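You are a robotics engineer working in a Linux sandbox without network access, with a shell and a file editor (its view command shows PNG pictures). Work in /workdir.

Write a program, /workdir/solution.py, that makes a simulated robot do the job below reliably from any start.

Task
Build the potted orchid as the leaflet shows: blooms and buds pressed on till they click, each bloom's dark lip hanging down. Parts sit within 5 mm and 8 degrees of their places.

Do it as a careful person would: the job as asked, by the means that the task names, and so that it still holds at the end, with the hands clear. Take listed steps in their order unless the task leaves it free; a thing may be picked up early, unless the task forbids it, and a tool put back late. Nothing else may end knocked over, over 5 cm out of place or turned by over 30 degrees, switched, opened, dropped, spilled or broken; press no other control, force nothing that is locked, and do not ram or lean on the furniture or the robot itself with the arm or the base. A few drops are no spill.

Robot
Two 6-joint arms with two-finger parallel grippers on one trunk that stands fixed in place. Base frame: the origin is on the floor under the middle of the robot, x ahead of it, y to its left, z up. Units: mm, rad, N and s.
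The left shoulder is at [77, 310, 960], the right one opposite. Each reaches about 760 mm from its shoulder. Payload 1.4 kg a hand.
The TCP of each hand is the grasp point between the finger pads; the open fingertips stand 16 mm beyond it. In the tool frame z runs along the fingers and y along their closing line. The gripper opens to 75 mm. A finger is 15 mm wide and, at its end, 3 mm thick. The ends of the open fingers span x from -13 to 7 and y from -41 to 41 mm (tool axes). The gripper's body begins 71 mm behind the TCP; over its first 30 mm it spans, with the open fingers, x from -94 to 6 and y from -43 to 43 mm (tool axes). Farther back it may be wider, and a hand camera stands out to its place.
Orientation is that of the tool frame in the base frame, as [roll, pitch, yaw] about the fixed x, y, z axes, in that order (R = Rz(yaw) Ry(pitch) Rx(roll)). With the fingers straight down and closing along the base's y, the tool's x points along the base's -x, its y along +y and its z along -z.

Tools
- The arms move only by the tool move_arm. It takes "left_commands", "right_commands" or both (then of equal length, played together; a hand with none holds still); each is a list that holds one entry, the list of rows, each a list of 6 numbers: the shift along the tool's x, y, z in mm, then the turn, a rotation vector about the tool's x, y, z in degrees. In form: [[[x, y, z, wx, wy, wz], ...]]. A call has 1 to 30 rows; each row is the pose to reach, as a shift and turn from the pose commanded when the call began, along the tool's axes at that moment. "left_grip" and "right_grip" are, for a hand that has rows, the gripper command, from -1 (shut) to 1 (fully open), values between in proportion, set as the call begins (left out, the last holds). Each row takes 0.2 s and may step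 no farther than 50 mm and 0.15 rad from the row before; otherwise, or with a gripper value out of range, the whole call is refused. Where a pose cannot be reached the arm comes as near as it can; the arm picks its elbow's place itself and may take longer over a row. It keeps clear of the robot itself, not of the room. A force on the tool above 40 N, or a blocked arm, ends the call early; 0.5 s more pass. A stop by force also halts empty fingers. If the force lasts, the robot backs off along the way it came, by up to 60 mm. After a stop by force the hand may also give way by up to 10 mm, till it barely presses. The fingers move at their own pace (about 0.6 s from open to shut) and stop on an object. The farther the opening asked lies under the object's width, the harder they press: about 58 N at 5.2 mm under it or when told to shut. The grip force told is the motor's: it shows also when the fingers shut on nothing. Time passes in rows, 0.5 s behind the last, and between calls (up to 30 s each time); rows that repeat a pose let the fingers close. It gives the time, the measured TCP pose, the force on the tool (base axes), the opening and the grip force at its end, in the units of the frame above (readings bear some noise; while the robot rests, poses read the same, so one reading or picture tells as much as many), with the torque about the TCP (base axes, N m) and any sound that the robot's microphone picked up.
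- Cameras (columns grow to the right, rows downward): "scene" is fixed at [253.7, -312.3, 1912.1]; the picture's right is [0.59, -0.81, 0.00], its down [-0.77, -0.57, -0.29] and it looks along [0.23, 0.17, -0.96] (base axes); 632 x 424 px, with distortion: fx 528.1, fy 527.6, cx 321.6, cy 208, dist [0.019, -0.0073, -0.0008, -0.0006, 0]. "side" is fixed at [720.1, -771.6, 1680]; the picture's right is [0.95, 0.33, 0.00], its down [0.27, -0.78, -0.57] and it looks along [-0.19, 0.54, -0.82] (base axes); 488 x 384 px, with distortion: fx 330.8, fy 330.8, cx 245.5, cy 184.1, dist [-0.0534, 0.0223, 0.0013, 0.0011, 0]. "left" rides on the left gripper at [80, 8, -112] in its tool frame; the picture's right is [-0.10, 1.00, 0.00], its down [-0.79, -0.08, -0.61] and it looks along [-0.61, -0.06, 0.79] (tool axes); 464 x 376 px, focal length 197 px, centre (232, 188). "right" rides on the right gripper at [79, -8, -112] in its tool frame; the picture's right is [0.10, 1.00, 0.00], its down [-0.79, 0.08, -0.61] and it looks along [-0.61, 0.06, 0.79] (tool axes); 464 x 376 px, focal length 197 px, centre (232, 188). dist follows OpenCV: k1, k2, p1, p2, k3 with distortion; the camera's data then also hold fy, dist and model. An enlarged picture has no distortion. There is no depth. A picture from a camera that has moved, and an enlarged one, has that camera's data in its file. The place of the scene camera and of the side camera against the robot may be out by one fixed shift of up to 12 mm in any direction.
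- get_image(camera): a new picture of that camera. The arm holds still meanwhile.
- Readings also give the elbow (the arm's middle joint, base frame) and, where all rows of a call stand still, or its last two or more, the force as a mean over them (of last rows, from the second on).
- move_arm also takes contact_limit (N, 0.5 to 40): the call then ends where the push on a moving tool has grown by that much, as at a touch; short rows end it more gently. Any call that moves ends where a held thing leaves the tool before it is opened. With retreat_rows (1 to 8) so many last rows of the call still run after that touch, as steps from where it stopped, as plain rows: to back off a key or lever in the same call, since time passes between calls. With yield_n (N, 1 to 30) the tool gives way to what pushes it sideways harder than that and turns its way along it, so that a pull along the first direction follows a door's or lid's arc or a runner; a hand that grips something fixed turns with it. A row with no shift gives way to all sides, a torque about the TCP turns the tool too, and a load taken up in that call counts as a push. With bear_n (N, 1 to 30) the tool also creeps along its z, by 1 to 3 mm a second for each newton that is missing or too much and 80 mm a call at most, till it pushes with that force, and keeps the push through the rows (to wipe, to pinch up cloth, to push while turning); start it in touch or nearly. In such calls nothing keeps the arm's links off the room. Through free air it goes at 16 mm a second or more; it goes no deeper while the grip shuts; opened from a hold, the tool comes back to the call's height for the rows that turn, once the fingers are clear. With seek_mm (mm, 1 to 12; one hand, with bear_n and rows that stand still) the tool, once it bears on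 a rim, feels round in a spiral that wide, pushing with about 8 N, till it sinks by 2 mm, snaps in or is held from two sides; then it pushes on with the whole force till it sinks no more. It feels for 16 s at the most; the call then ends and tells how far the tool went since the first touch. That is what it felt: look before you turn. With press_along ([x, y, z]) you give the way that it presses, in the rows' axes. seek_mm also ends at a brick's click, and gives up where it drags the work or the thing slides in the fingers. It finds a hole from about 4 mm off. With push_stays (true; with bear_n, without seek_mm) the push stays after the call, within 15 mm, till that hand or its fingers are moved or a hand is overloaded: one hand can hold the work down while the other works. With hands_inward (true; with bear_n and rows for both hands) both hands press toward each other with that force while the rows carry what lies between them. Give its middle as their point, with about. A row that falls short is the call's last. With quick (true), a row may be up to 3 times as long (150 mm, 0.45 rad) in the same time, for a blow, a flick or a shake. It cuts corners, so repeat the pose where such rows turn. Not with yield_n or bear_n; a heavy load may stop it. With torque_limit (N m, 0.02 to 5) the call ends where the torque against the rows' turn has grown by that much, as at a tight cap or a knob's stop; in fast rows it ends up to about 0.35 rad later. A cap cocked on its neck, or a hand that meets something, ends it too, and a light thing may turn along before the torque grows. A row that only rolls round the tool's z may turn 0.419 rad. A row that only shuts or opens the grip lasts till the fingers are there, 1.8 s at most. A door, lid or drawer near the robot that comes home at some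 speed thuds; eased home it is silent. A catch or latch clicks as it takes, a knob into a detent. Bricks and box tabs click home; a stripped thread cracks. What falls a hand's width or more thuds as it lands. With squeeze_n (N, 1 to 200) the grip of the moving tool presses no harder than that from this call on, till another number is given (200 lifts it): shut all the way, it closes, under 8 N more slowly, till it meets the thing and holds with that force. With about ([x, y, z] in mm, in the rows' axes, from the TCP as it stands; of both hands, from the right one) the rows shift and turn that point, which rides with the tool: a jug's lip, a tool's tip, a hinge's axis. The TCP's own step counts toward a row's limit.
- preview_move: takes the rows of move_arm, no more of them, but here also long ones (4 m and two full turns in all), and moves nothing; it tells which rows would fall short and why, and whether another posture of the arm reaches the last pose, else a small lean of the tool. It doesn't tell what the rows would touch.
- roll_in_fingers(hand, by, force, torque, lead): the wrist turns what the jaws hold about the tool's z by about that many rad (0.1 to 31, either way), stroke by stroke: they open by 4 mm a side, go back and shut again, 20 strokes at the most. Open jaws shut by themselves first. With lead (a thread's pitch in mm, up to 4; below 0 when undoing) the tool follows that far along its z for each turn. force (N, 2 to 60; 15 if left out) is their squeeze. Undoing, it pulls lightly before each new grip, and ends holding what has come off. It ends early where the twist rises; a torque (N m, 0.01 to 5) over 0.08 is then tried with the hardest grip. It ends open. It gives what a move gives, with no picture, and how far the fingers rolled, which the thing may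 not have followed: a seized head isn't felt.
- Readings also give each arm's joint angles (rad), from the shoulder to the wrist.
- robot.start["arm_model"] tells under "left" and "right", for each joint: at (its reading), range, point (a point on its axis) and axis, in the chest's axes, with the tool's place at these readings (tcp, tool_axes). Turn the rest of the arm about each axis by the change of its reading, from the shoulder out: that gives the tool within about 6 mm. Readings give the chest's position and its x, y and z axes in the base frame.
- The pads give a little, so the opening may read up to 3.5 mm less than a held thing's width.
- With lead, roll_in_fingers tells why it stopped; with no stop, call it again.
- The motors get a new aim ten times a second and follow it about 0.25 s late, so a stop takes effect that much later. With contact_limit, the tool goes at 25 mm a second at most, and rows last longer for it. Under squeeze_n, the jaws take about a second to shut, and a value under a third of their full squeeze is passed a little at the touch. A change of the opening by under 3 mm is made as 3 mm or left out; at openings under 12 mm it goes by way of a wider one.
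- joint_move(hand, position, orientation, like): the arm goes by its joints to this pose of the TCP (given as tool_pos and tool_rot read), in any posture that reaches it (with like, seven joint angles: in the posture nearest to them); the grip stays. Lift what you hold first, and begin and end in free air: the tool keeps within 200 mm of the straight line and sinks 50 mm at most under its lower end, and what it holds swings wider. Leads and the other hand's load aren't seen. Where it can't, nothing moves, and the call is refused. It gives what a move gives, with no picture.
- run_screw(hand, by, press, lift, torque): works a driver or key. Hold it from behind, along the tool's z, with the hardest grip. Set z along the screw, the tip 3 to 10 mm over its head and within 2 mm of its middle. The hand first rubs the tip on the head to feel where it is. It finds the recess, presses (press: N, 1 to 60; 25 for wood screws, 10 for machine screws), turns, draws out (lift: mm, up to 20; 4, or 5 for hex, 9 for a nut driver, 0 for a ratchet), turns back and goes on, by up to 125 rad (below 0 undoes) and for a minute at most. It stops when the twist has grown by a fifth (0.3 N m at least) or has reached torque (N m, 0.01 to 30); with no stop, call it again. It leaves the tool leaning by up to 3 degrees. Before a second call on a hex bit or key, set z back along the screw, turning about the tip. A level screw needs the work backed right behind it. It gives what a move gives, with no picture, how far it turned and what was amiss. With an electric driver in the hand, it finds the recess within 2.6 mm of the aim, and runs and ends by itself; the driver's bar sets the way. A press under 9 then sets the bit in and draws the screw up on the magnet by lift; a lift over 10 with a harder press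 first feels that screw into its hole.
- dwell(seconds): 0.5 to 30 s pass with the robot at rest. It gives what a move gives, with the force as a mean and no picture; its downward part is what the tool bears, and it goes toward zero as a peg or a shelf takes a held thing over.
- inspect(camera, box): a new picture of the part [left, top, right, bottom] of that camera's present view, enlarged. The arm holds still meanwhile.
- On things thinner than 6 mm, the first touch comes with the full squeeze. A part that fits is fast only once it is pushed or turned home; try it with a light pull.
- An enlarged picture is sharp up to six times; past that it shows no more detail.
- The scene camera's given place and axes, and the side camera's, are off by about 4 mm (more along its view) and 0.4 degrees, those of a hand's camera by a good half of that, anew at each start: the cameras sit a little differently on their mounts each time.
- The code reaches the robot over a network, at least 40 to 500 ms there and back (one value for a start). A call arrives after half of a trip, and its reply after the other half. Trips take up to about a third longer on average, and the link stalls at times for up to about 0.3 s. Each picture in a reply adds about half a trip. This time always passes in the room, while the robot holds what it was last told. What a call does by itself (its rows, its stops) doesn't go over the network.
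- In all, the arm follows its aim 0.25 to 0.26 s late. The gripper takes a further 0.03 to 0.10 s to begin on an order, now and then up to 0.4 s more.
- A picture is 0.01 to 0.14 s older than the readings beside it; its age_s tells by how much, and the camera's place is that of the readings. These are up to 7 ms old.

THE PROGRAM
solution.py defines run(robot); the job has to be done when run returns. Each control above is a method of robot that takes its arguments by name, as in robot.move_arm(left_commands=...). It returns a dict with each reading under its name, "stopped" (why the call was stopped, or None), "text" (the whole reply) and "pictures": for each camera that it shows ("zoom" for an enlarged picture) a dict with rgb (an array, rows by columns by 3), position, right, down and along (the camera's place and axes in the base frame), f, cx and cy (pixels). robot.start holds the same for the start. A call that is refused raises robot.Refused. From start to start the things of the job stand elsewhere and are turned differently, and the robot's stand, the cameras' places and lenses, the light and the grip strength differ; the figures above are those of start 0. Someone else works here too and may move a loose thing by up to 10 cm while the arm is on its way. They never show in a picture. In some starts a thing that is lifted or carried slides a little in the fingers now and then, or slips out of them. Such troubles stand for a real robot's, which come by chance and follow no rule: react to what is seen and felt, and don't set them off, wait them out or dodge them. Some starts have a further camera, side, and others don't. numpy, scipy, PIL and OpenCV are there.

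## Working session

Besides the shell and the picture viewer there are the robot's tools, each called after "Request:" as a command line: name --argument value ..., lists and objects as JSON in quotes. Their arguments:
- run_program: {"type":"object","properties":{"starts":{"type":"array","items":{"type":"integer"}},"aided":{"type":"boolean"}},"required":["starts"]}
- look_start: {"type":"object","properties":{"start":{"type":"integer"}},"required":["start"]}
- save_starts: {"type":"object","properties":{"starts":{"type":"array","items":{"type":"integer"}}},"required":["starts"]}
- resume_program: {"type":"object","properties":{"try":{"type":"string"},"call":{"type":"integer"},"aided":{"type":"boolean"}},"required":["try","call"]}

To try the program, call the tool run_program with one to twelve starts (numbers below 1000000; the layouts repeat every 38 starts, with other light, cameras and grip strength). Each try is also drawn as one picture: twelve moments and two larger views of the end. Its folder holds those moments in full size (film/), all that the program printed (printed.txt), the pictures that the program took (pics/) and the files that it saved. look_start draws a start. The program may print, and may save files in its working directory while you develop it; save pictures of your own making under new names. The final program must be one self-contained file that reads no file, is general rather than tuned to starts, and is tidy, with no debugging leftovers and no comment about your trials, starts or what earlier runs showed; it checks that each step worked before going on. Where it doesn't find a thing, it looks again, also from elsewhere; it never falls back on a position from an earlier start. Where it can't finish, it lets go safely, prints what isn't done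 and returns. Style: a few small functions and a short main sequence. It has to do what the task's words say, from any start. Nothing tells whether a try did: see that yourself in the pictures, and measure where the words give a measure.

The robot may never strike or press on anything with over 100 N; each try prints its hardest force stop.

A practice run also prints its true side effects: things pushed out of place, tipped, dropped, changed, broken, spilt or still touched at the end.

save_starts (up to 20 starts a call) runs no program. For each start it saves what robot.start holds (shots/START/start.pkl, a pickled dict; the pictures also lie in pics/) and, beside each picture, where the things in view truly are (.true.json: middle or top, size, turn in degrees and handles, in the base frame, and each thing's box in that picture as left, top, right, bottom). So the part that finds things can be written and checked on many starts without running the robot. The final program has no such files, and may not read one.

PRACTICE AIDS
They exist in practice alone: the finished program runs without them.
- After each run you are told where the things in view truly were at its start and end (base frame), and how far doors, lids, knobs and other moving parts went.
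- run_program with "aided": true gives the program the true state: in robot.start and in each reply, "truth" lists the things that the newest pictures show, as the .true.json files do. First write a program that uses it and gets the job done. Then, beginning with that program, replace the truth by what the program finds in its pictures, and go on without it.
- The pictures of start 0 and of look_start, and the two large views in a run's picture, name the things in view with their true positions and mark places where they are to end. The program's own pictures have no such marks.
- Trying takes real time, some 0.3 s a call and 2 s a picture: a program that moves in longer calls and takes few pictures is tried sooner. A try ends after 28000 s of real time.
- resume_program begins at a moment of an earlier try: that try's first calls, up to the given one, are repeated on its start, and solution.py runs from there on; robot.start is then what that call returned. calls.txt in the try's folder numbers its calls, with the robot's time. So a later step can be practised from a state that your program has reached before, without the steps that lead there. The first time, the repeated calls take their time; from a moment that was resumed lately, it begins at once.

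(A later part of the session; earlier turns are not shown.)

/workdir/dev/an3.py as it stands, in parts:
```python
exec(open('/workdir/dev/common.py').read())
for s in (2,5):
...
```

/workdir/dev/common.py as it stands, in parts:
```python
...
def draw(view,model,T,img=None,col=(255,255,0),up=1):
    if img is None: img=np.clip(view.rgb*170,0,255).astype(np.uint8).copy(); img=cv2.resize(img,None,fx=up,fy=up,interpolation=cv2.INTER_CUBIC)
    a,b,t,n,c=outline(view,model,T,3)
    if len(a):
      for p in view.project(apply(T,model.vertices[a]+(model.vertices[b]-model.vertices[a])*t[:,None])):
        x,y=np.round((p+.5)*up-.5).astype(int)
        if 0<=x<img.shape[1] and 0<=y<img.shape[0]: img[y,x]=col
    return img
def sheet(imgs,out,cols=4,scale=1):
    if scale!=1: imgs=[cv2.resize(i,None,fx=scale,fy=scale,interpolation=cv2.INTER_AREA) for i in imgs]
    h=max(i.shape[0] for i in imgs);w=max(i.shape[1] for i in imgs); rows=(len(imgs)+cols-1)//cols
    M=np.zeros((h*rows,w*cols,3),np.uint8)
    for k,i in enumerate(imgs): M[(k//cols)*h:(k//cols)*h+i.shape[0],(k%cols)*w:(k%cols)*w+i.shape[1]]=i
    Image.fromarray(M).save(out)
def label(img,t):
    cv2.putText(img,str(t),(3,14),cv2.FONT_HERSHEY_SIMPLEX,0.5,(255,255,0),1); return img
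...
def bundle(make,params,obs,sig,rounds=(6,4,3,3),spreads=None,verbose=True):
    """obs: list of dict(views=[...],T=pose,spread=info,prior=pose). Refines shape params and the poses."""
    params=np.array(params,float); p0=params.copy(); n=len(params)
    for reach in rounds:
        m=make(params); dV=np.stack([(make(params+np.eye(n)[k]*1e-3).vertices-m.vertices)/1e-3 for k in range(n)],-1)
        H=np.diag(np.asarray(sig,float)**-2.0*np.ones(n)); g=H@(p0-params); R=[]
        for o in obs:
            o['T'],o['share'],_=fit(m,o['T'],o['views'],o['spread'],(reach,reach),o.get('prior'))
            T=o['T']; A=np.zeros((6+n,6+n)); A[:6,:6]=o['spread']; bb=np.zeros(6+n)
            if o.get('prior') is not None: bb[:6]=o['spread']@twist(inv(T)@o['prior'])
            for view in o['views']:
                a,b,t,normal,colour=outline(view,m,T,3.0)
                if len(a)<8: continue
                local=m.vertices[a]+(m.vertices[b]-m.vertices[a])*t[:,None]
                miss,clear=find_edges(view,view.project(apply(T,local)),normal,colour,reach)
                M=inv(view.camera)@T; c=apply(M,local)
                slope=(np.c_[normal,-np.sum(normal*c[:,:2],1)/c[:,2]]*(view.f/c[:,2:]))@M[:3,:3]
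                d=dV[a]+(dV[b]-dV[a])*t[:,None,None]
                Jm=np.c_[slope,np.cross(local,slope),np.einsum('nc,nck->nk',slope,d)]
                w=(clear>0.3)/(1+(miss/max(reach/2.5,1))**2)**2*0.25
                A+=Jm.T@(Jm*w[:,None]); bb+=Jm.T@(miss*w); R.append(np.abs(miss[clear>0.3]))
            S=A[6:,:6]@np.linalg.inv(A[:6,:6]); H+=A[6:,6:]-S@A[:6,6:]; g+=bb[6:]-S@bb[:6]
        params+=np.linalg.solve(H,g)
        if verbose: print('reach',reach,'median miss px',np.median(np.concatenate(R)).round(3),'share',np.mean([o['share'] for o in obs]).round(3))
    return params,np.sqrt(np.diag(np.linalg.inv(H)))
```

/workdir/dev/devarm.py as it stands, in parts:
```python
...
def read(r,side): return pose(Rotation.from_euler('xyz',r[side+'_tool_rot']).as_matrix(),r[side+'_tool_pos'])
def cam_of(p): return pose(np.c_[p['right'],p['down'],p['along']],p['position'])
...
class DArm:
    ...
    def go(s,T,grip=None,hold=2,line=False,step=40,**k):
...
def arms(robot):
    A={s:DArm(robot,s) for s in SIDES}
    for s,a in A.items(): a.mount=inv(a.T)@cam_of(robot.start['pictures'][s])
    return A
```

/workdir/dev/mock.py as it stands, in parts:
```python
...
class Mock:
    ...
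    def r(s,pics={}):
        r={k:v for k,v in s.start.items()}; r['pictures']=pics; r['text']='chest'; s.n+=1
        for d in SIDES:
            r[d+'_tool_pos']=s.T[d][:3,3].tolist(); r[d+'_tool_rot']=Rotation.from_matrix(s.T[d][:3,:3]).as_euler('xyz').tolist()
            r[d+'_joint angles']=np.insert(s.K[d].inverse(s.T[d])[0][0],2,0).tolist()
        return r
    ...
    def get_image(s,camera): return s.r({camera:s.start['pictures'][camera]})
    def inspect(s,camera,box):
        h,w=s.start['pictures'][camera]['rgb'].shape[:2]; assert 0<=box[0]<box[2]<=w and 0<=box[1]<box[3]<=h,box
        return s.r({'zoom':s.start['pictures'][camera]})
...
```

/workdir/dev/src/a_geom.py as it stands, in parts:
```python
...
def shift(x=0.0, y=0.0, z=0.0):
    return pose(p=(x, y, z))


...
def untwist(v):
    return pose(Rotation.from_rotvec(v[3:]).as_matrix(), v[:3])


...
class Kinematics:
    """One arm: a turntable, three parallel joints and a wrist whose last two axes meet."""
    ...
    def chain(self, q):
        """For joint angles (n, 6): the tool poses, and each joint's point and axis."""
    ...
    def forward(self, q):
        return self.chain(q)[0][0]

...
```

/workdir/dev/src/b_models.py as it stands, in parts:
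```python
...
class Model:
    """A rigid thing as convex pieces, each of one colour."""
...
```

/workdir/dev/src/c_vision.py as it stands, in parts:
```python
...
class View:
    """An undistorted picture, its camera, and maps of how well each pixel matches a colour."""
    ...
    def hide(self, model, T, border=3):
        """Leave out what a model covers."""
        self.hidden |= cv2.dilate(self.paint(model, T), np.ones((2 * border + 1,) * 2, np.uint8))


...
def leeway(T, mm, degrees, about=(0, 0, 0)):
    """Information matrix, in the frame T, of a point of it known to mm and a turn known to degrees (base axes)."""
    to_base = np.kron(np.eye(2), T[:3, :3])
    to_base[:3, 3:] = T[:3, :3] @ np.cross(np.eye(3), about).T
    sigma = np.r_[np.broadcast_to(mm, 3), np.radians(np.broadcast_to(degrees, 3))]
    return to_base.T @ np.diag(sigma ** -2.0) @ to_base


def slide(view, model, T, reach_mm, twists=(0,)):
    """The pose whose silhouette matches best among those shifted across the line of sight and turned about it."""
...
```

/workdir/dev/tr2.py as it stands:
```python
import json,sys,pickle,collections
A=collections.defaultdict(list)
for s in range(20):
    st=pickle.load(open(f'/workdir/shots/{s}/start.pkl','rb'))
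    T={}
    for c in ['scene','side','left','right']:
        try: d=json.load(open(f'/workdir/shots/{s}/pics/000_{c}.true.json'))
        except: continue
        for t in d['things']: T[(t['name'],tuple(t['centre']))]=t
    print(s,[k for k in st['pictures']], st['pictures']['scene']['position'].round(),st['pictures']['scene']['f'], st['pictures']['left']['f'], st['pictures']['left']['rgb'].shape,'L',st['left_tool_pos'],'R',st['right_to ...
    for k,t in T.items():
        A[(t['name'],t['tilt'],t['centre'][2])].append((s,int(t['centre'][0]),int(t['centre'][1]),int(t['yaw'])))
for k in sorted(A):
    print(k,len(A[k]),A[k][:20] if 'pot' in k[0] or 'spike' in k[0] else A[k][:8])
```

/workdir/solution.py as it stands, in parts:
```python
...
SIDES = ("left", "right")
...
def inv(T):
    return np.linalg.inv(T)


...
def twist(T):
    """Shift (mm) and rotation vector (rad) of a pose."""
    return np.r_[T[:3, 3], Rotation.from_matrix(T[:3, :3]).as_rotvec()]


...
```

```bash
cd /workdir
python - <<'E'
s=open('dev/common.py').read()
s=s.replace("""        m=make(params); dV=np.stack([(make(params+np.eye(n)[k]*1e-3).vertices-m.vertices)/1e-3 for k in range(n)],-1)
""","""        cache={}
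        def shape(arg):
            if arg not in cache:
                mk=make if arg is None else lambda p:make(p,arg)
                m=mk(params); cache[arg]=m,np.stack([(mk(params+np.eye(n)[k]*1e-3).vertices-m.vertices)/1e-3 for k in range(n)],-1)
            return cache[arg]
""").replace("""        for o in obs:
            o['T'],o['share'],_""","""        for o in obs:
            m,dV=shape(o.get('arg'))
            o['T'],o['share'],_""")
open('dev/common.py','w').write(s)
E
cat > dev/fitfinger.py <<'E'
exec(open('/workdir/dev/common.py').read()); exec(open('/workdir/dev/devarm.py').read())
COLOURS['dark']=lambda r,g,b:np.clip(2.2-(r+g+b)/3*3.6,0,1)
ZS=[16,14.5,0,-12,-28,-42,-52,-58,-71]
def make(p,w):
    P=[]; q=p[:-1].reshape(-1,5)
    for sg in (1,-1):
        sec=[np.array([(xp,yi,z),(xm,yi,z),(xm,yi+te,z),(max(xm+.1,xp-6),yi+tr,z),(xp,yi+tr,z)])*[1,sg,1]+[0,sg*w/2,p[-1]*(z>10)] for z,(xp,xm,yi,te,tr) in zip(ZS,q)]
        P+=[(np.r_[a,b],'dark' if k<7 else None) for k,(a,b) in enumerate(zip(sec,sec[1:]))]
    return Model(P)
p0=np.r_[np.array([(3,-3,0,2,2),(4,-4,0,3,3),(5,-13,0,4,5),(5.5,-20,0,4,7),(6,-31,.5,4,15),(6,-45,1,4,22),(6,-62,1.5,4,27),(6,-86,2,4,29),(6,-86,2,4,29)]).ravel(),0]
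body=Model([(box([-94,8],[-50,50],[-90,-57]),None),(box([-80,-8],[-35,35],[-200,-80]),None)])
obs=[]
def white(rgb): return np.percentile(rgb.reshape(-1,3),90,axis=0)
for s in (2,5):
    L,log=pickle.load(open(f'/workdir/runs/012_start{s}/log.pkl','rb'))
    for side in SIDES:
      for g in (1,0,-0.7,-1):
        ls=[l for l in log if l['side']==side and l['tag'][0]!='side' and l['tag'][1]==g]
        vs=[View(l['pic'],white(l['pic']['rgb']),inv(l['T'])@cam_of(l['pic'])) for l in ls]
        obs.append(dict(views=vs,T=np.eye(4),arg=round(ls[0]['width'],1),spread=leeway(np.eye(4),1.5,.25,[80,0,-112]),prior=np.eye(4),side=False))
    for l in log:
        if l['tag'][0]=='side':
            v=View(l['pic'],white(l['pic']['rgb']),inv(l['other'])@cam_of(l['pic'])); m=make(p0,l['ow'])
            mb=Model([(m.vertices[i],'dark') for i,_ in m.pieces]+[(body.vertices[i],'dark') for i,_ in body.pieces])
            T=slide(v,mb,np.eye(4),40,(-6,-3,0,3,6))
            obs.append(dict(views=[v],T=T,arg=round(l['ow'],1),spread=leeway(T,15,3,[0,0,-30]),prior=T,side=True))
for s in range(20):
    st=pickle.load(open(f'/workdir/shots/{s}/start.pkl','rb'))
    for side in SIDES:
        p=st['pictures'][side]
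        obs.append(dict(views=[View(p,white(p['rgb']),inv(read(st,side))@cam_of(p))],T=np.eye(4),arg=75.,spread=leeway(np.eye(4),1.5,.25,[80,0,-112]),prior=np.eye(4),side=None))
        if s<3: print(side,twist(obs[-1]['views'][0].camera).round(4).tolist())
sig=np.r_[np.tile([2,3,.7,1,2],len(ZS)),.3]
for rounds in ((30,20,14),(10,8),(6,4,4)):
    for o in obs:
        for v in o['views']: v.hidden[:]=0; v.hide(body,o['T'],6)
    p,sg=bundle(make,p if rounds[0]<30 else p0,obs,sig,rounds)
print(np.c_[ZS,p[:-1].reshape(-1,5)],p[-1])
for o in obs[:8]+obs[16:24]: print(twist(o['T'])*[1,1,1,57,57,57],o['share'])
E=np.array([twist(o['T']) for o in obs if o['side'] is None and o['share']>.6])*[1,1,1,57,57,57]; print(len(E),E.mean(0),E.std(0))
sheet([label(draw(o['views'][0],make(p,o['arg']),o['T']),round(o['share'],2)) for o in obs[:4]+obs[8:16]+obs[24:28]],'/workdir/pics/a.png',4,0.9)
E
python dev/fitfinger.py
```

```text
left [81.1476, 7.0659, -111.1631, -0.4966, -0.5479, 1.6027]
right [79.6596, -7.8098, -112.3713, -0.533, -0.4822, 1.4162]
left [80.9981, 7.2399, -111.3486, -0.497, -0.5485, 1.602]
right [79.8316, -7.7428, -112.0815, -0.5346, -0.4839, 1.4154]
left [80.7095, 7.4456, -111.3219, -0.496, -0.5459, 1.602]
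right [79.775, -7.5388, -112.3636, -0.5327, -0.4835, 1.416]
reach 30 median miss px 1.716 share 0.494
reach 20 median miss px 0.55 share 0.778
reach 14 median miss px 0.424 share 0.811
reach 10 median miss px 0.364 share 0.838
reach 8 median miss px 0.336 share 0.84
reach 6 median miss px 0.317 share 0.838
reach 4 median miss px 0.299 share 0.835
reach 4 median miss px 0.285 share 0.835
[[  16.       6.5     -1.118    0.204    1.236    1.603]
 [  14.5      7.323   -3.763   -0.313    1.354    2.773]
 [   0.       7.306  -15.618   -0.267    2.72     5.109]
 [ -12.       6.85   -26.248    0.334    3.274    6.942]
 [ -28.       6.6    -40.753    1.028    7.205   13.18 ]
 [ -42.       6.34   -60.343    1.67     9.898   18.663]
 [ -52.       5.981  -87.738    2.233    9.19    22.315]
 [ -58.      -2.108 -100.374    1.672   12.922   29.421]
 [ -71.       6.     -86.       2.       4.      29.   ]] -1.3777834077612579
[ 1.347  1.873 -0.524 -0.113  0.085 -0.051] 0.9686746987951808
[ 1.739  2.046 -1.881 -0.04   0.274  0.059] 0.9951338199513382
[ 4.275  2.337 -6.007 -0.046  0.188  0.064] 0.9955357142857143
[-1.544  1.974  0.569 -0.054 -0.004 -0.084] 0.8942307692307693
[-1.005  0.384  3.086  0.146 -0.016  0.091] 0.960880195599022
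[-0.366  0.313  2.042  0.127  0.227  0.062] 0.9950738916256158
[ 1.829 -0.134 -2.76   0.213  0.086  0.06 ] 0.9888143176733781
[-1.919  0.391  1.041  0.004 -0.089 -0.017] 0.900990099009901
[ 0.085 -0.805  3.636 -0.126  0.171  0.039] 0.9637681159420289
[ 0.483 -0.762  2.349  0.006  0.286  0.104] 1.0
[ 3.43  -0.487 -2.601  0.012  0.14   0.073] 0.9911699779249448
[-0.627 -0.937  1.769  0.014 -0.065  0.022] 0.9207920792079208
[-0.736 -0.425  1.71   0.011  0.217 -0.046] 0.9660194174757282
[-0.125 -0.545  0.357 -0.029  0.328 -0.138] 0.9901719901719902
[ 2.529 -0.761 -4.217 -0.104  0.154 -0.166] 0.9887133182844243
[-2.262 -0.286  1.065 -0.004 -0.071  0.03 ] 0.9064039408866995
40 [-0.109  0.304  0.534 -0.014  0.003 -0.009] [1.558 1.354 1.165 0.086 0.063 0.096]
```

View /workdir/pics/a.png

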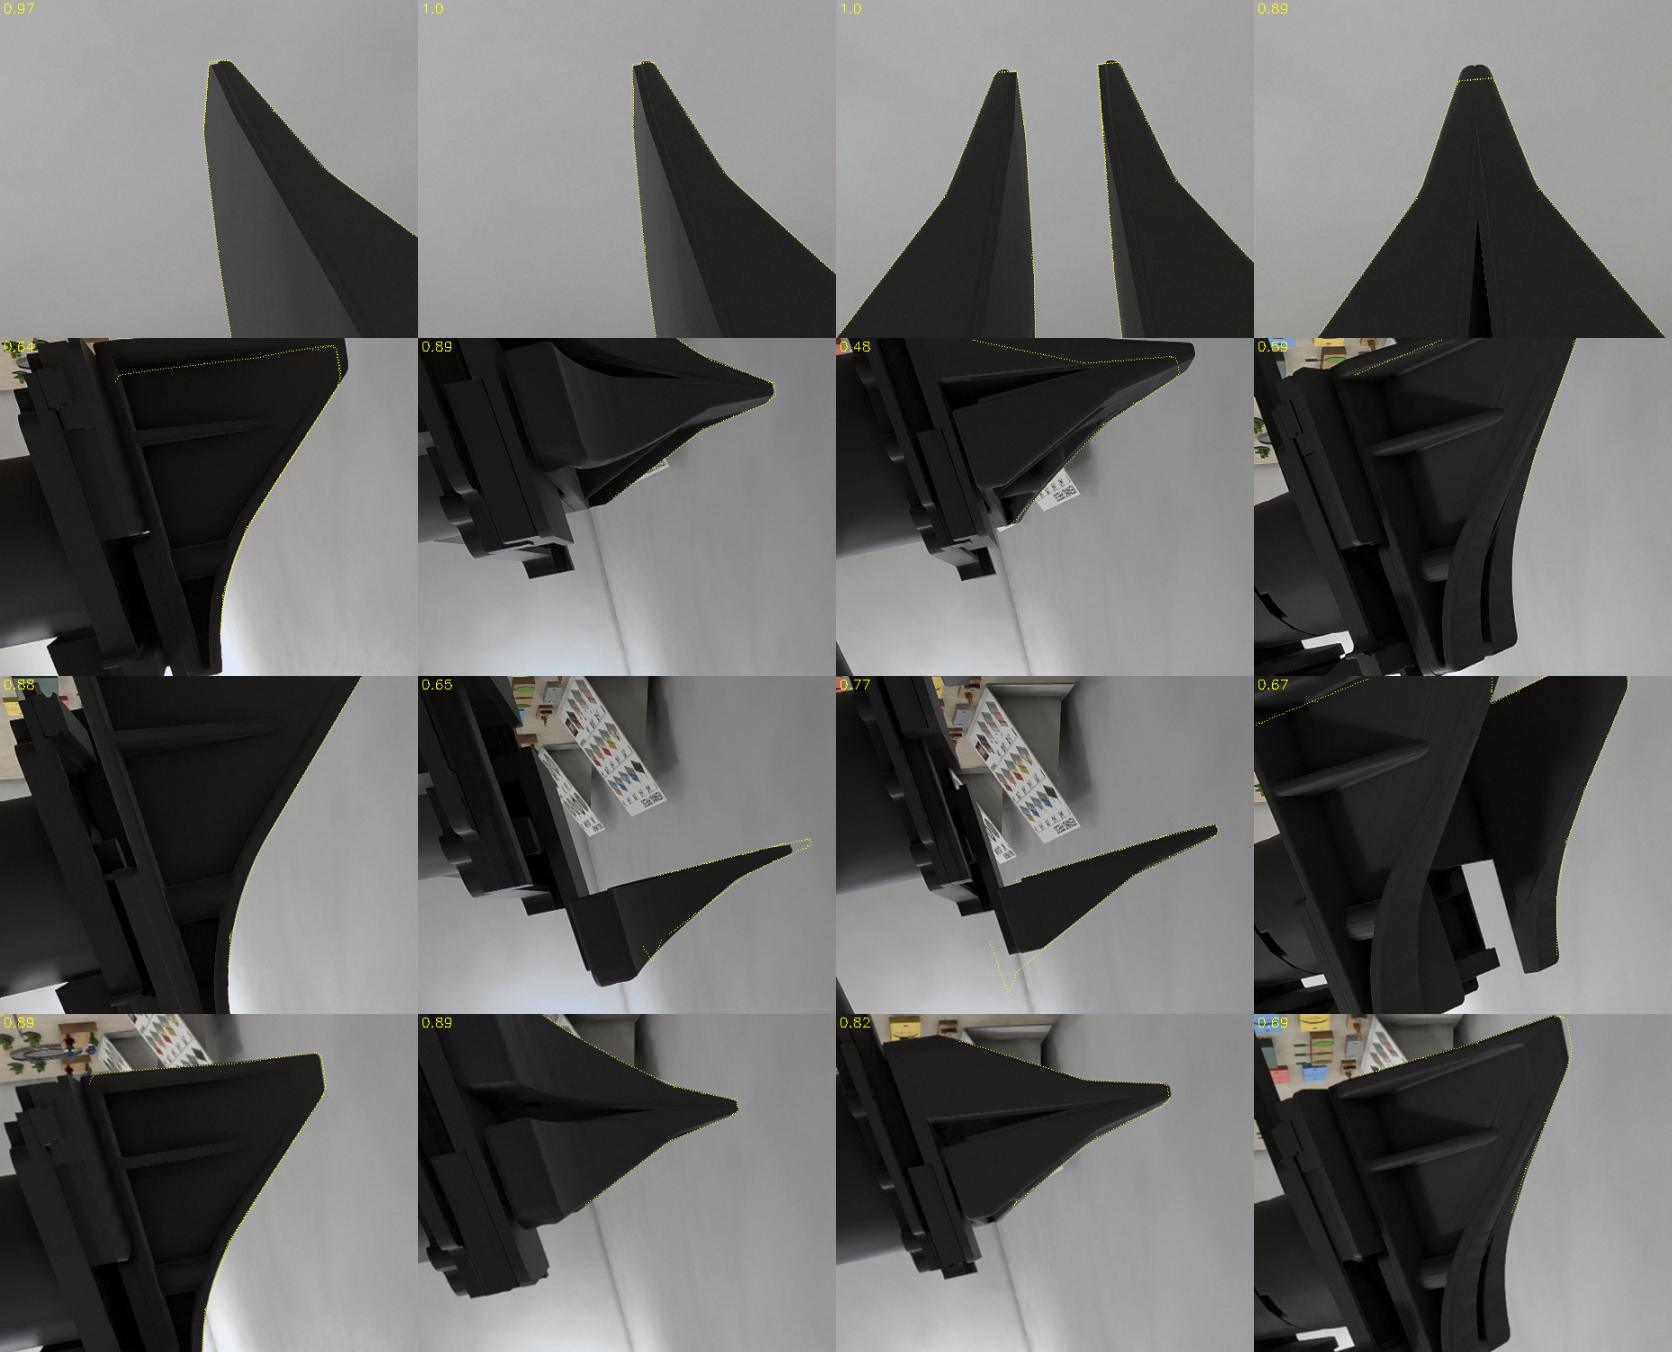

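```bash
cd /workdir; python - <<'E'
s=open('dev/fitfinger.py').read()
s=s.replace("for g in (1,0,-0.7,-1):","for g in (1,0,-0.7):").replace("prior=np.eye(4),side=False)","prior=np.eye(4),side=False,group=(s,side))")
s=s.replace("sig=np.r_[np.tile([2,3,.7,1,2],len(ZS)),.3]","sig=np.r_[np.tile([1,3,.7,1,2],len(ZS)),.01]")
s=s.replace("for rounds in ((30,20,14),(10,8),(6,4,4)):","for rounds in ((30,20,14),(10,8),(6,4),(4,),(4,),(4,),(4,),(4,)):\n    if rounds[0]<10:\n        for o in obs:\n            if 'group' in o: o['prior']=untwist(np.mean([twist(u['T']) for u in obs if u.get('group')==o['group'] and u['arg']>30],0)); o['spread']=leeway(np.eye(4),.02,.01)\n        obs=[o for o in obs if o['share']>.72]")
s=s.replace("obs[:8]+obs[16:24]","[o for o in obs if 'group' in o]")
open('dev/fitfinger.py','w').write(s)
E
python dev/fitfinger.py | tail -26
```

```text
reach 4 median miss px 0.337 share 0.863
reach 4 median miss px 0.341 share 0.869
reach 4 median miss px 0.335 share 0.873
reach 4 median miss px 0.329 share 0.873
[[  16.       4.334   -2.269   -0.056   -0.017    0.247]
 [  14.5      6.62    -4.786   -0.019    1.626    2.864]
 [   0.       6.362  -17.729    0.017    3.297    5.611]
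 [ -12.       6.535  -28.42     0.763    3.582    6.925]
 [ -28.       6.655  -42.91     0.907    8.037   13.381]
 [ -42.       6.684  -62.445    1.807   10.328   18.33 ]
 [ -52.       6.873  -88.495    2.323   10.16    21.451]
 [ -58.       0.893 -103.198    1.722   14.219   29.129]
 [ -71.       6.     -86.       2.       4.      29.   ]] -0.0032752779972022006
[ 1.441  1.882 -1.301 -0.054  0.091 -0.   ] 0.9536082474226805
[ 1.389  1.921 -1.319 -0.054  0.095 -0.005] 0.9948453608247423
[ 1.406  1.984 -1.31  -0.052  0.094 -0.006] 0.993006993006993
[-0.854  0.455  2.522  0.138  0.056  0.143] 0.9562982005141388
[-0.836  0.444  2.528  0.135  0.055  0.144] 0.9974358974358974
[-0.856  0.405  2.52   0.138  0.057  0.145] 0.9736842105263158
[ 0.168 -0.88   2.936 -0.055  0.166  0.01 ] 0.9639175257731959
[ 0.122 -0.891  2.921 -0.052  0.169  0.009] 0.9948717948717949
[ 0.15  -0.905  2.931 -0.052  0.168  0.01 ] 0.9741379310344828
[-0.591 -0.395  0.991 -0.032  0.235 -0.054] 0.9558441558441558
[-0.596 -0.417  0.987 -0.035  0.236 -0.052] 0.9922879177377892
[-0.584 -0.399  0.993 -0.034  0.235 -0.054] 0.9976744186046511
38 [-0.2    0.284  0.233 -0.01  -0.007 -0.011] [1.504 1.407 1.269 0.084 0.063 0.095]
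```

```bash
cd /workdir; python - <<'E'
exec(open('/workdir/dev/common.py').read())
ims=[]
for s in range(20):
    st=pickle.load(open(f'/workdir/shots/{s}/start.pkl','rb')); p=st['pictures']
    print(s,p['scene']['position'].round(),round(p['scene']['f']),p['side']['position'].round(),round(p['side']['f']),st['left_tool_pos'],st['right_tool_pos'])
    ims.append(label(p['scene']['rgb'].copy(),s))
sheet(ims,'/workdir/pics/a.png',4,0.75)
print({k:v for k,v in p['scene'].items() if k!='rgb'})
E
```

```text
0 [ 254. -312. 1912.] 528 [ 720. -772. 1680.] 331 [271.8, 454.0, 982.7] [293.3, -157.3, 986.3]
1 [ 124. -193. 2255.] 574 [ 724.  790. 1616.] 424 [329.9, 216.5, 987.8] [278.2, -439.7, 983.4]
2 [  85.  275. 2184.] 574 [ 710.  588. 1632.] 378 [252.5, 99.7, 1030.0] [303.3, -136.3, 987.5]
3 [ 582.  155. 1878.] 528 [  84. -666. 1655.] 358 [259.6, 83.0, 987.6] [301.9, -138.9, 987.4]
4 [ 694.  327. 1902.] 437 [  99.  758. 1588.] 375 [287.6, 166.3, 1016.5] [266.9, -55.4, 987.4]
5 [ 526.    7. 1934.] 559 [ 189.  806. 1542.] 378 [304.5, 135.6, 987.3] [313.6, -114.7, 987.5]
6 [ 856.   51. 1832.] 574 [ 308. -812. 1537.] 366 [312.4, 113.8, 986.9] [294.0, -154.3, 986.4]
7 [ 107.  -15. 1921.] 485 [ 666.  813. 1549.] 401 [329.7, 216.0, 986.6] [294.3, -414.9, 984.3]
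8 [  31.  184. 2196.] 574 [ 611.  486. 1766.] 383 [268.2, 453.6, 984.4] [298.1, -150.9, 1027.3]
9 [ 149.   55. 1946.] 501 [ 648.  712. 1559.] 404 [259.7, 78.8, 1019.2] [328.2, -219.5, 986.8]
10 [ 147.  349. 1871.] 440 [  68.  870. 1426.] 409 [230.7, 145.4, 1033.1] [312.6, -112.1, 988.2]
11 [ 801.  191. 1872.] 435 [  30.  780. 1491.] 386 [289.2, 165.8, 985.3] [301.9, -138.7, 986.4]
12 [ 735. -144. 1893.] 516 [ 339. -778. 1537.] 341 [282.1, 176.6, 1017.4] [263.6, -64.2, 986.9]
13 [ 655.  103. 1869.] 495 [-246. -706. 1898.] 498 [311.3, 124.3, 987.1] [264.3, -73.6, 987.0]
14 [ 587.  119. 2000.] 485 [  29.  456. 1739.] 382 [259.6, 83.1, 987.4] [334.9, -206.8, 987.3]
15 [ 211.  275. 1874.] 412 [ 802.  638. 1717.] 396 [286.7, 173.8, 986.1] [278.6, -437.6, 983.9]
16 [ 812.  -39. 1902.] 541 [ 115. -725. 1641.] 371 [308.2, 126.9, 987.8] [297.3, -148.7, 987.3]
17 [ 615.   48. 1929.] 452 [ 197.  824. 1433.] 380 [292.1, 162.1, 986.5] [266.0, -61.8, 987.1]
18 [ 653.   62. 1899.] 561 [ 143.  855. 1422.] 375 [306.5, 129.5, 987.6] [256.3, -87.1, 1007.5]
19 [ 796.  -74. 1890.] 531 [ 164. -776. 1572.] 357 [305.5, 129.1, 987.4] [298.5, -146.6, 986.5]
{'position': array([ 796.5,  -74.2, 1890.1]), 'right': array([0.12, 0.99, 0.  ]), 'down': array([ 0.92, -0.11, -0.37]), 'along': array([-0.37,  0.04, -0.93]), 'f': 531.0, 'cx': 321.6, 'cy': 208.0, 'fy': 530.6, 'dist': array([ 0.02, -0.01, -0.  , -0.  ,  0.  ]), 'model': 'radial', 'age_s': 0.108}
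```

View /workdir/pics/a.png

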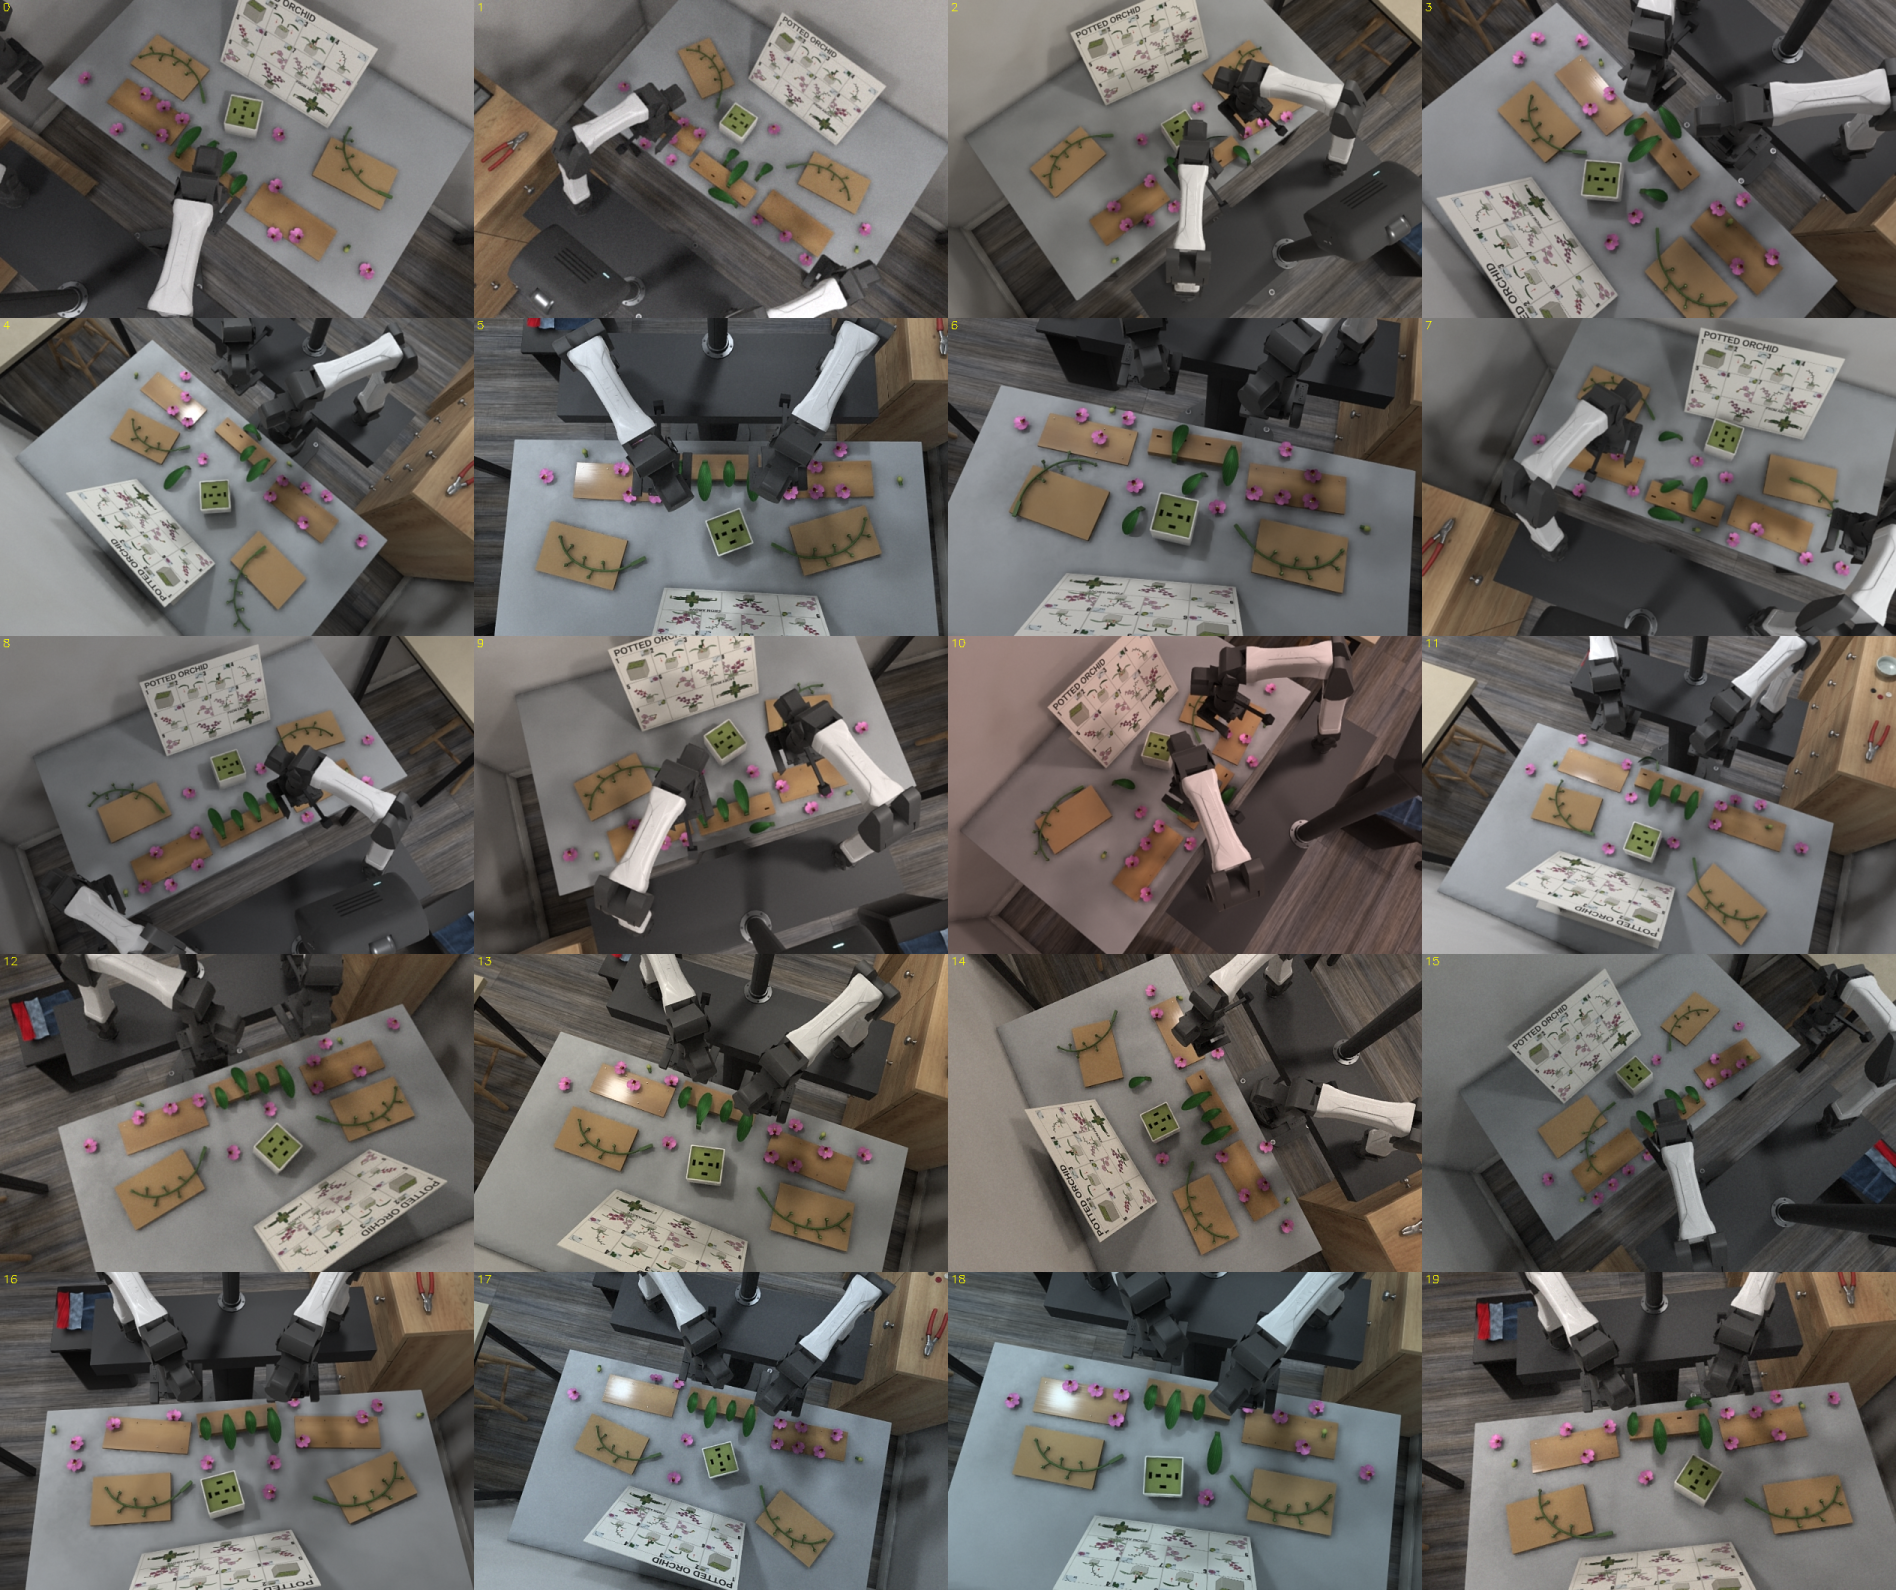

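```bash
cd /workdir; python dev/tr2.py | grep -E "^\('(orchid pot|tall|short fl|orchid bud)" ; python - <<'E'
exec(open('/workdir/dev/common.py').read())
st=pickle.load(open('/workdir/shots/2/start.pkl','rb'))
for side in SIDES:
  K=Kinematics(st,side)
  for q in ([0,-0.9,2.7,-0.2,1.57,0],[0,-0.6,2.9,-0.4,1.57,0],[0,-1.2,2.6,0.3,1.57,0],[0,-1.3,2.9,0.6,1.57,0],[-0.9,-0.5,2.2,1.1,1.57,0],[0,-1.0,2.3,1.3,1.57,0]):
    T,P,A=K.chain(np.array(q)); print(side,q,T[0,:3,3].round(),T[0,:3,2],P[0,2:].round().tolist())
E
```

```text
('orchid bud', 79, 747.0) 2 [(10, 441, 422, -6), (14, 331, 356, -54)]
('orchid bud', 80, 747.0) 13 [(0, 386, 159, 132), (2, 273, 430, -141), (4, 322, 217, 130), (5, 317, 525, 53), (6, 492, 429, -142), (8, 372, 426, 127), (9, 283, 408, 133), (12, 300, 386, 50)]
('orchid bud', 80, 755.0) 5 [(1, 462, 359, -93), (3, 403, 231, 7), (7, 326, 323, -103), (11, 398, 433, -63), (18, 346, 387, -2)]
('orchid pot', 0, 779.0) 20 [(0, 639, -36, -156), (1, 626, 75, 91), (2, 480, -4, 84), (3, 581, -97, -49), (4, 600, 109, -43), (5, 470, 34, -69), (6, 588, -50, -90), (7, 573, -51, -1), (8, 603, -67, -98), (9, 510, -86, 108), (10, 512, 18, -158), (11, 611, 41, -89), (12, 564, 45, -65), (13, 518, 28, 102), (14, 604, -64, -179), (15, 649, 75, 4), (16, 561, -62, -78), (17, 523, 39, 28), (18, 551, -25, -82), (19, 524, 59, -39)]
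('short flower spike', 0, 759.0) 18 [(0, 757, -422, 12), (1, 630, -287, -131), (2, 503, -347, -105), (3, 569, -331, -139), (4, 569, -222, -123), (5, 516, -326, -153), (8, 583, -369, -147), (9, 545, -378, -97), (10, 466, -229, -122), (11, 570, -244, -176), (12, 505, -276, -129), (13, 519, -281, -139), (14, 703, -487, -41), (15, 691, -236, -129), (16, 519, -281, -139), (17, 532, -297, -149), (18, 519, -281, -139), (19, 565, -306, -176)]
('short flower spike', 6, 756.0) 2 [(6, 564, -380, 91), (7, 451, -404, -179)]
('tall flower spike', 0, 759.0) 17 [(0, 623, 249, -41), (1, 716, 307, -68), (2, 622, 333, -36), (3, 573, 249, -41), (5, 470, 299, -25), (6, 573, 249, -41), (7, 597, 342, -45), (9, 465, 270, -30), (10, 623, 424, -24), (11, 661, 352, -63), (12, 523, 349, -41), (13, 524, 344, -37), (14, 573, 249, -41), (16, 542, 342, -22), (17, 649, 320, -67), (18, 523, 299, -41), (19, 596, 335, -40)]
('tall flower spike', 2, 758.0) 1 [(15, 527, 312, 3)]
('tall flower spike', 4, 756.0) 1 [(8, 655, 320, -74)]
('tall flower spike', 5, 758.0) 1 [(4, 738, 417, -100)]
left [0, -0.9, 2.7, -0.2, 1.57, 0] [ 364.  300. 1076.] [ 1.   -0.   -0.03] [[-127.0, 300.0, 1124.0], [125.0, 300.0, 1127.0], [200.0, 300.0, 1164.0], [234.0, 300.0, 1124.0]]
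left [0, -0.6, 2.9, -0.4, 1.57, 0] [367. 300. 940.] [ 0.95 -0.   -0.32] [[-69.0, 300.0, 1178.0], [153.0, 300.0, 1060.0], [236.0, 300.0, 1073.0], [257.0, 300.0, 1024.0]]
left [0, -1.2, 2.6, 0.3, 1.57, 0] [ 298.  300. 1082.] [ 0.99 -0.   -0.13] [[-166.0, 300.0, 1056.0], [65.0, 300.0, 1156.0], [143.0, 300.0, 1186.0], [173.0, 300.0, 1142.0]]
left [0, -1.3, 2.9, 0.6, 1.57, 0] [240. 300. 907.] [ 0.81 -0.   -0.59] [[-174.0, 300.0, 1031.0], [72.0, 300.0, 1084.0], [155.0, 300.0, 1072.0], [160.0, 300.0, 1019.0]]
left [-0.9, -0.5, 2.2, 1.1, 1.57, 0] [174. 443. 979.] [ 0.21  0.26 -0.94] [[-6.0, 217.0, 1192.0], [149.0, 413.0, 1220.0], [188.0, 461.0, 1163.0], [172.0, 442.0, 1117.0]]
left [0, -1.0, 2.3, 1.3, 1.57, 0] [164. 300. 997.] [ 0.52 -0.   -0.86] [[-142.0, 300.0, 1103.0], [78.0, 300.0, 1226.0], [150.0, 300.0, 1183.0], [134.0, 300.0, 1132.0]]
right [0, -0.9, 2.7, -0.2, 1.57, 0] [ 364. -300. 1076.] [ 1.    0.   -0.03] [[-127.0, -300.0, 1124.0], [125.0, -300.0, 1127.0], [200.0, -300.0, 1164.0], [235.0, -300.0, 1124.0]]
right [0, -0.6, 2.9, -0.4, 1.57, 0] [ 367. -300.  940.] [ 0.95  0.   -0.32] [[-69.0, -300.0, 1178.0], [153.0, -300.0, 1059.0], [236.0, -300.0, 1073.0], [257.0, -300.0, 1024.0]]
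right [0, -1.2, 2.6, 0.3, 1.57, 0] [ 298. -300. 1082.] [ 0.99  0.   -0.13] [[-166.0, -300.0, 1056.0], [65.0, -300.0, 1156.0], [144.0, -300.0, 1186.0], [173.0, -300.0, 1142.0]]
right [0, -1.3, 2.9, 0.6, 1.57, 0] [ 240. -300.  906.] [ 0.81  0.   -0.59] [[-174.0, -300.0, 1031.0], [72.0, -300.0, 1083.0], [155.0, -300.0, 1072.0], [160.0, -300.0, 1019.0]]
right [-0.9, -0.5, 2.2, 1.1, 1.57, 0] [ 174. -443.  979.] [ 0.21 -0.26 -0.94] [[-6.0, -217.0, 1192.0], [150.0, -413.0, 1220.0], [188.0, -461.0, 1163.0], [172.0, -442.0, 1117.0]]
right [0, -1.0, 2.3, 1.3, 1.57, 0] [ 164. -300.  997.] [ 0.52  0.   -0.86] [[-142.0, -300.0, 1103.0], [78.0, -300.0, 1226.0], [150.0, -300.0, 1183.0], [134.0, -300.0, 1132.0]]
```

```bash
cd /workdir
cat > dev/e7.py <<'E'
def run(robot):
    A=arms(robot); out={}
    for a in A.values():
        a.go(shift(z=60)@a.cmd,hold=0)
        a.go(a.K.forward(np.array([-0.6,-0.9,2.3,1.1,1.57,0])))
    h,w=robot.start['pictures']['scene']['rgb'].shape[:2]
    out['tiles']=[robot.inspect(camera='scene',box=[round(i*w/3),round(j*h/3),round((i+1)*w/3),round((j+1)*h/3)])['pictures']['zoom'] for j in range(3) for i in range(3)]
    out['scene']=robot.get_image(camera='scene')['pictures']['scene']; out['read']={k:v for k,v in a.r.items() if k!='pictures'}
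    pickle.dump(out,open('log.pkl','wb'))
E
cat dev/src/a_geom.py dev/devarm.py dev/e7.py > solution.py; python -W ignore dev/mock.py 2
```

```text
unreachable left [ 254.218   98.258 1061.   ]
unreachable left [ 252.5   99.7 1090. ]
unreachable left [ 265.1    136.831 1092.536]
unreachable left [ 271.408  173.865 1092.416]
unreachable left [ 271.997  209.685 1089.653]
unreachable right [ 303.3 -136.3 1047.5]
unreachable right [ 305.579 -172.813 1054.514]
ok 14 calls
```

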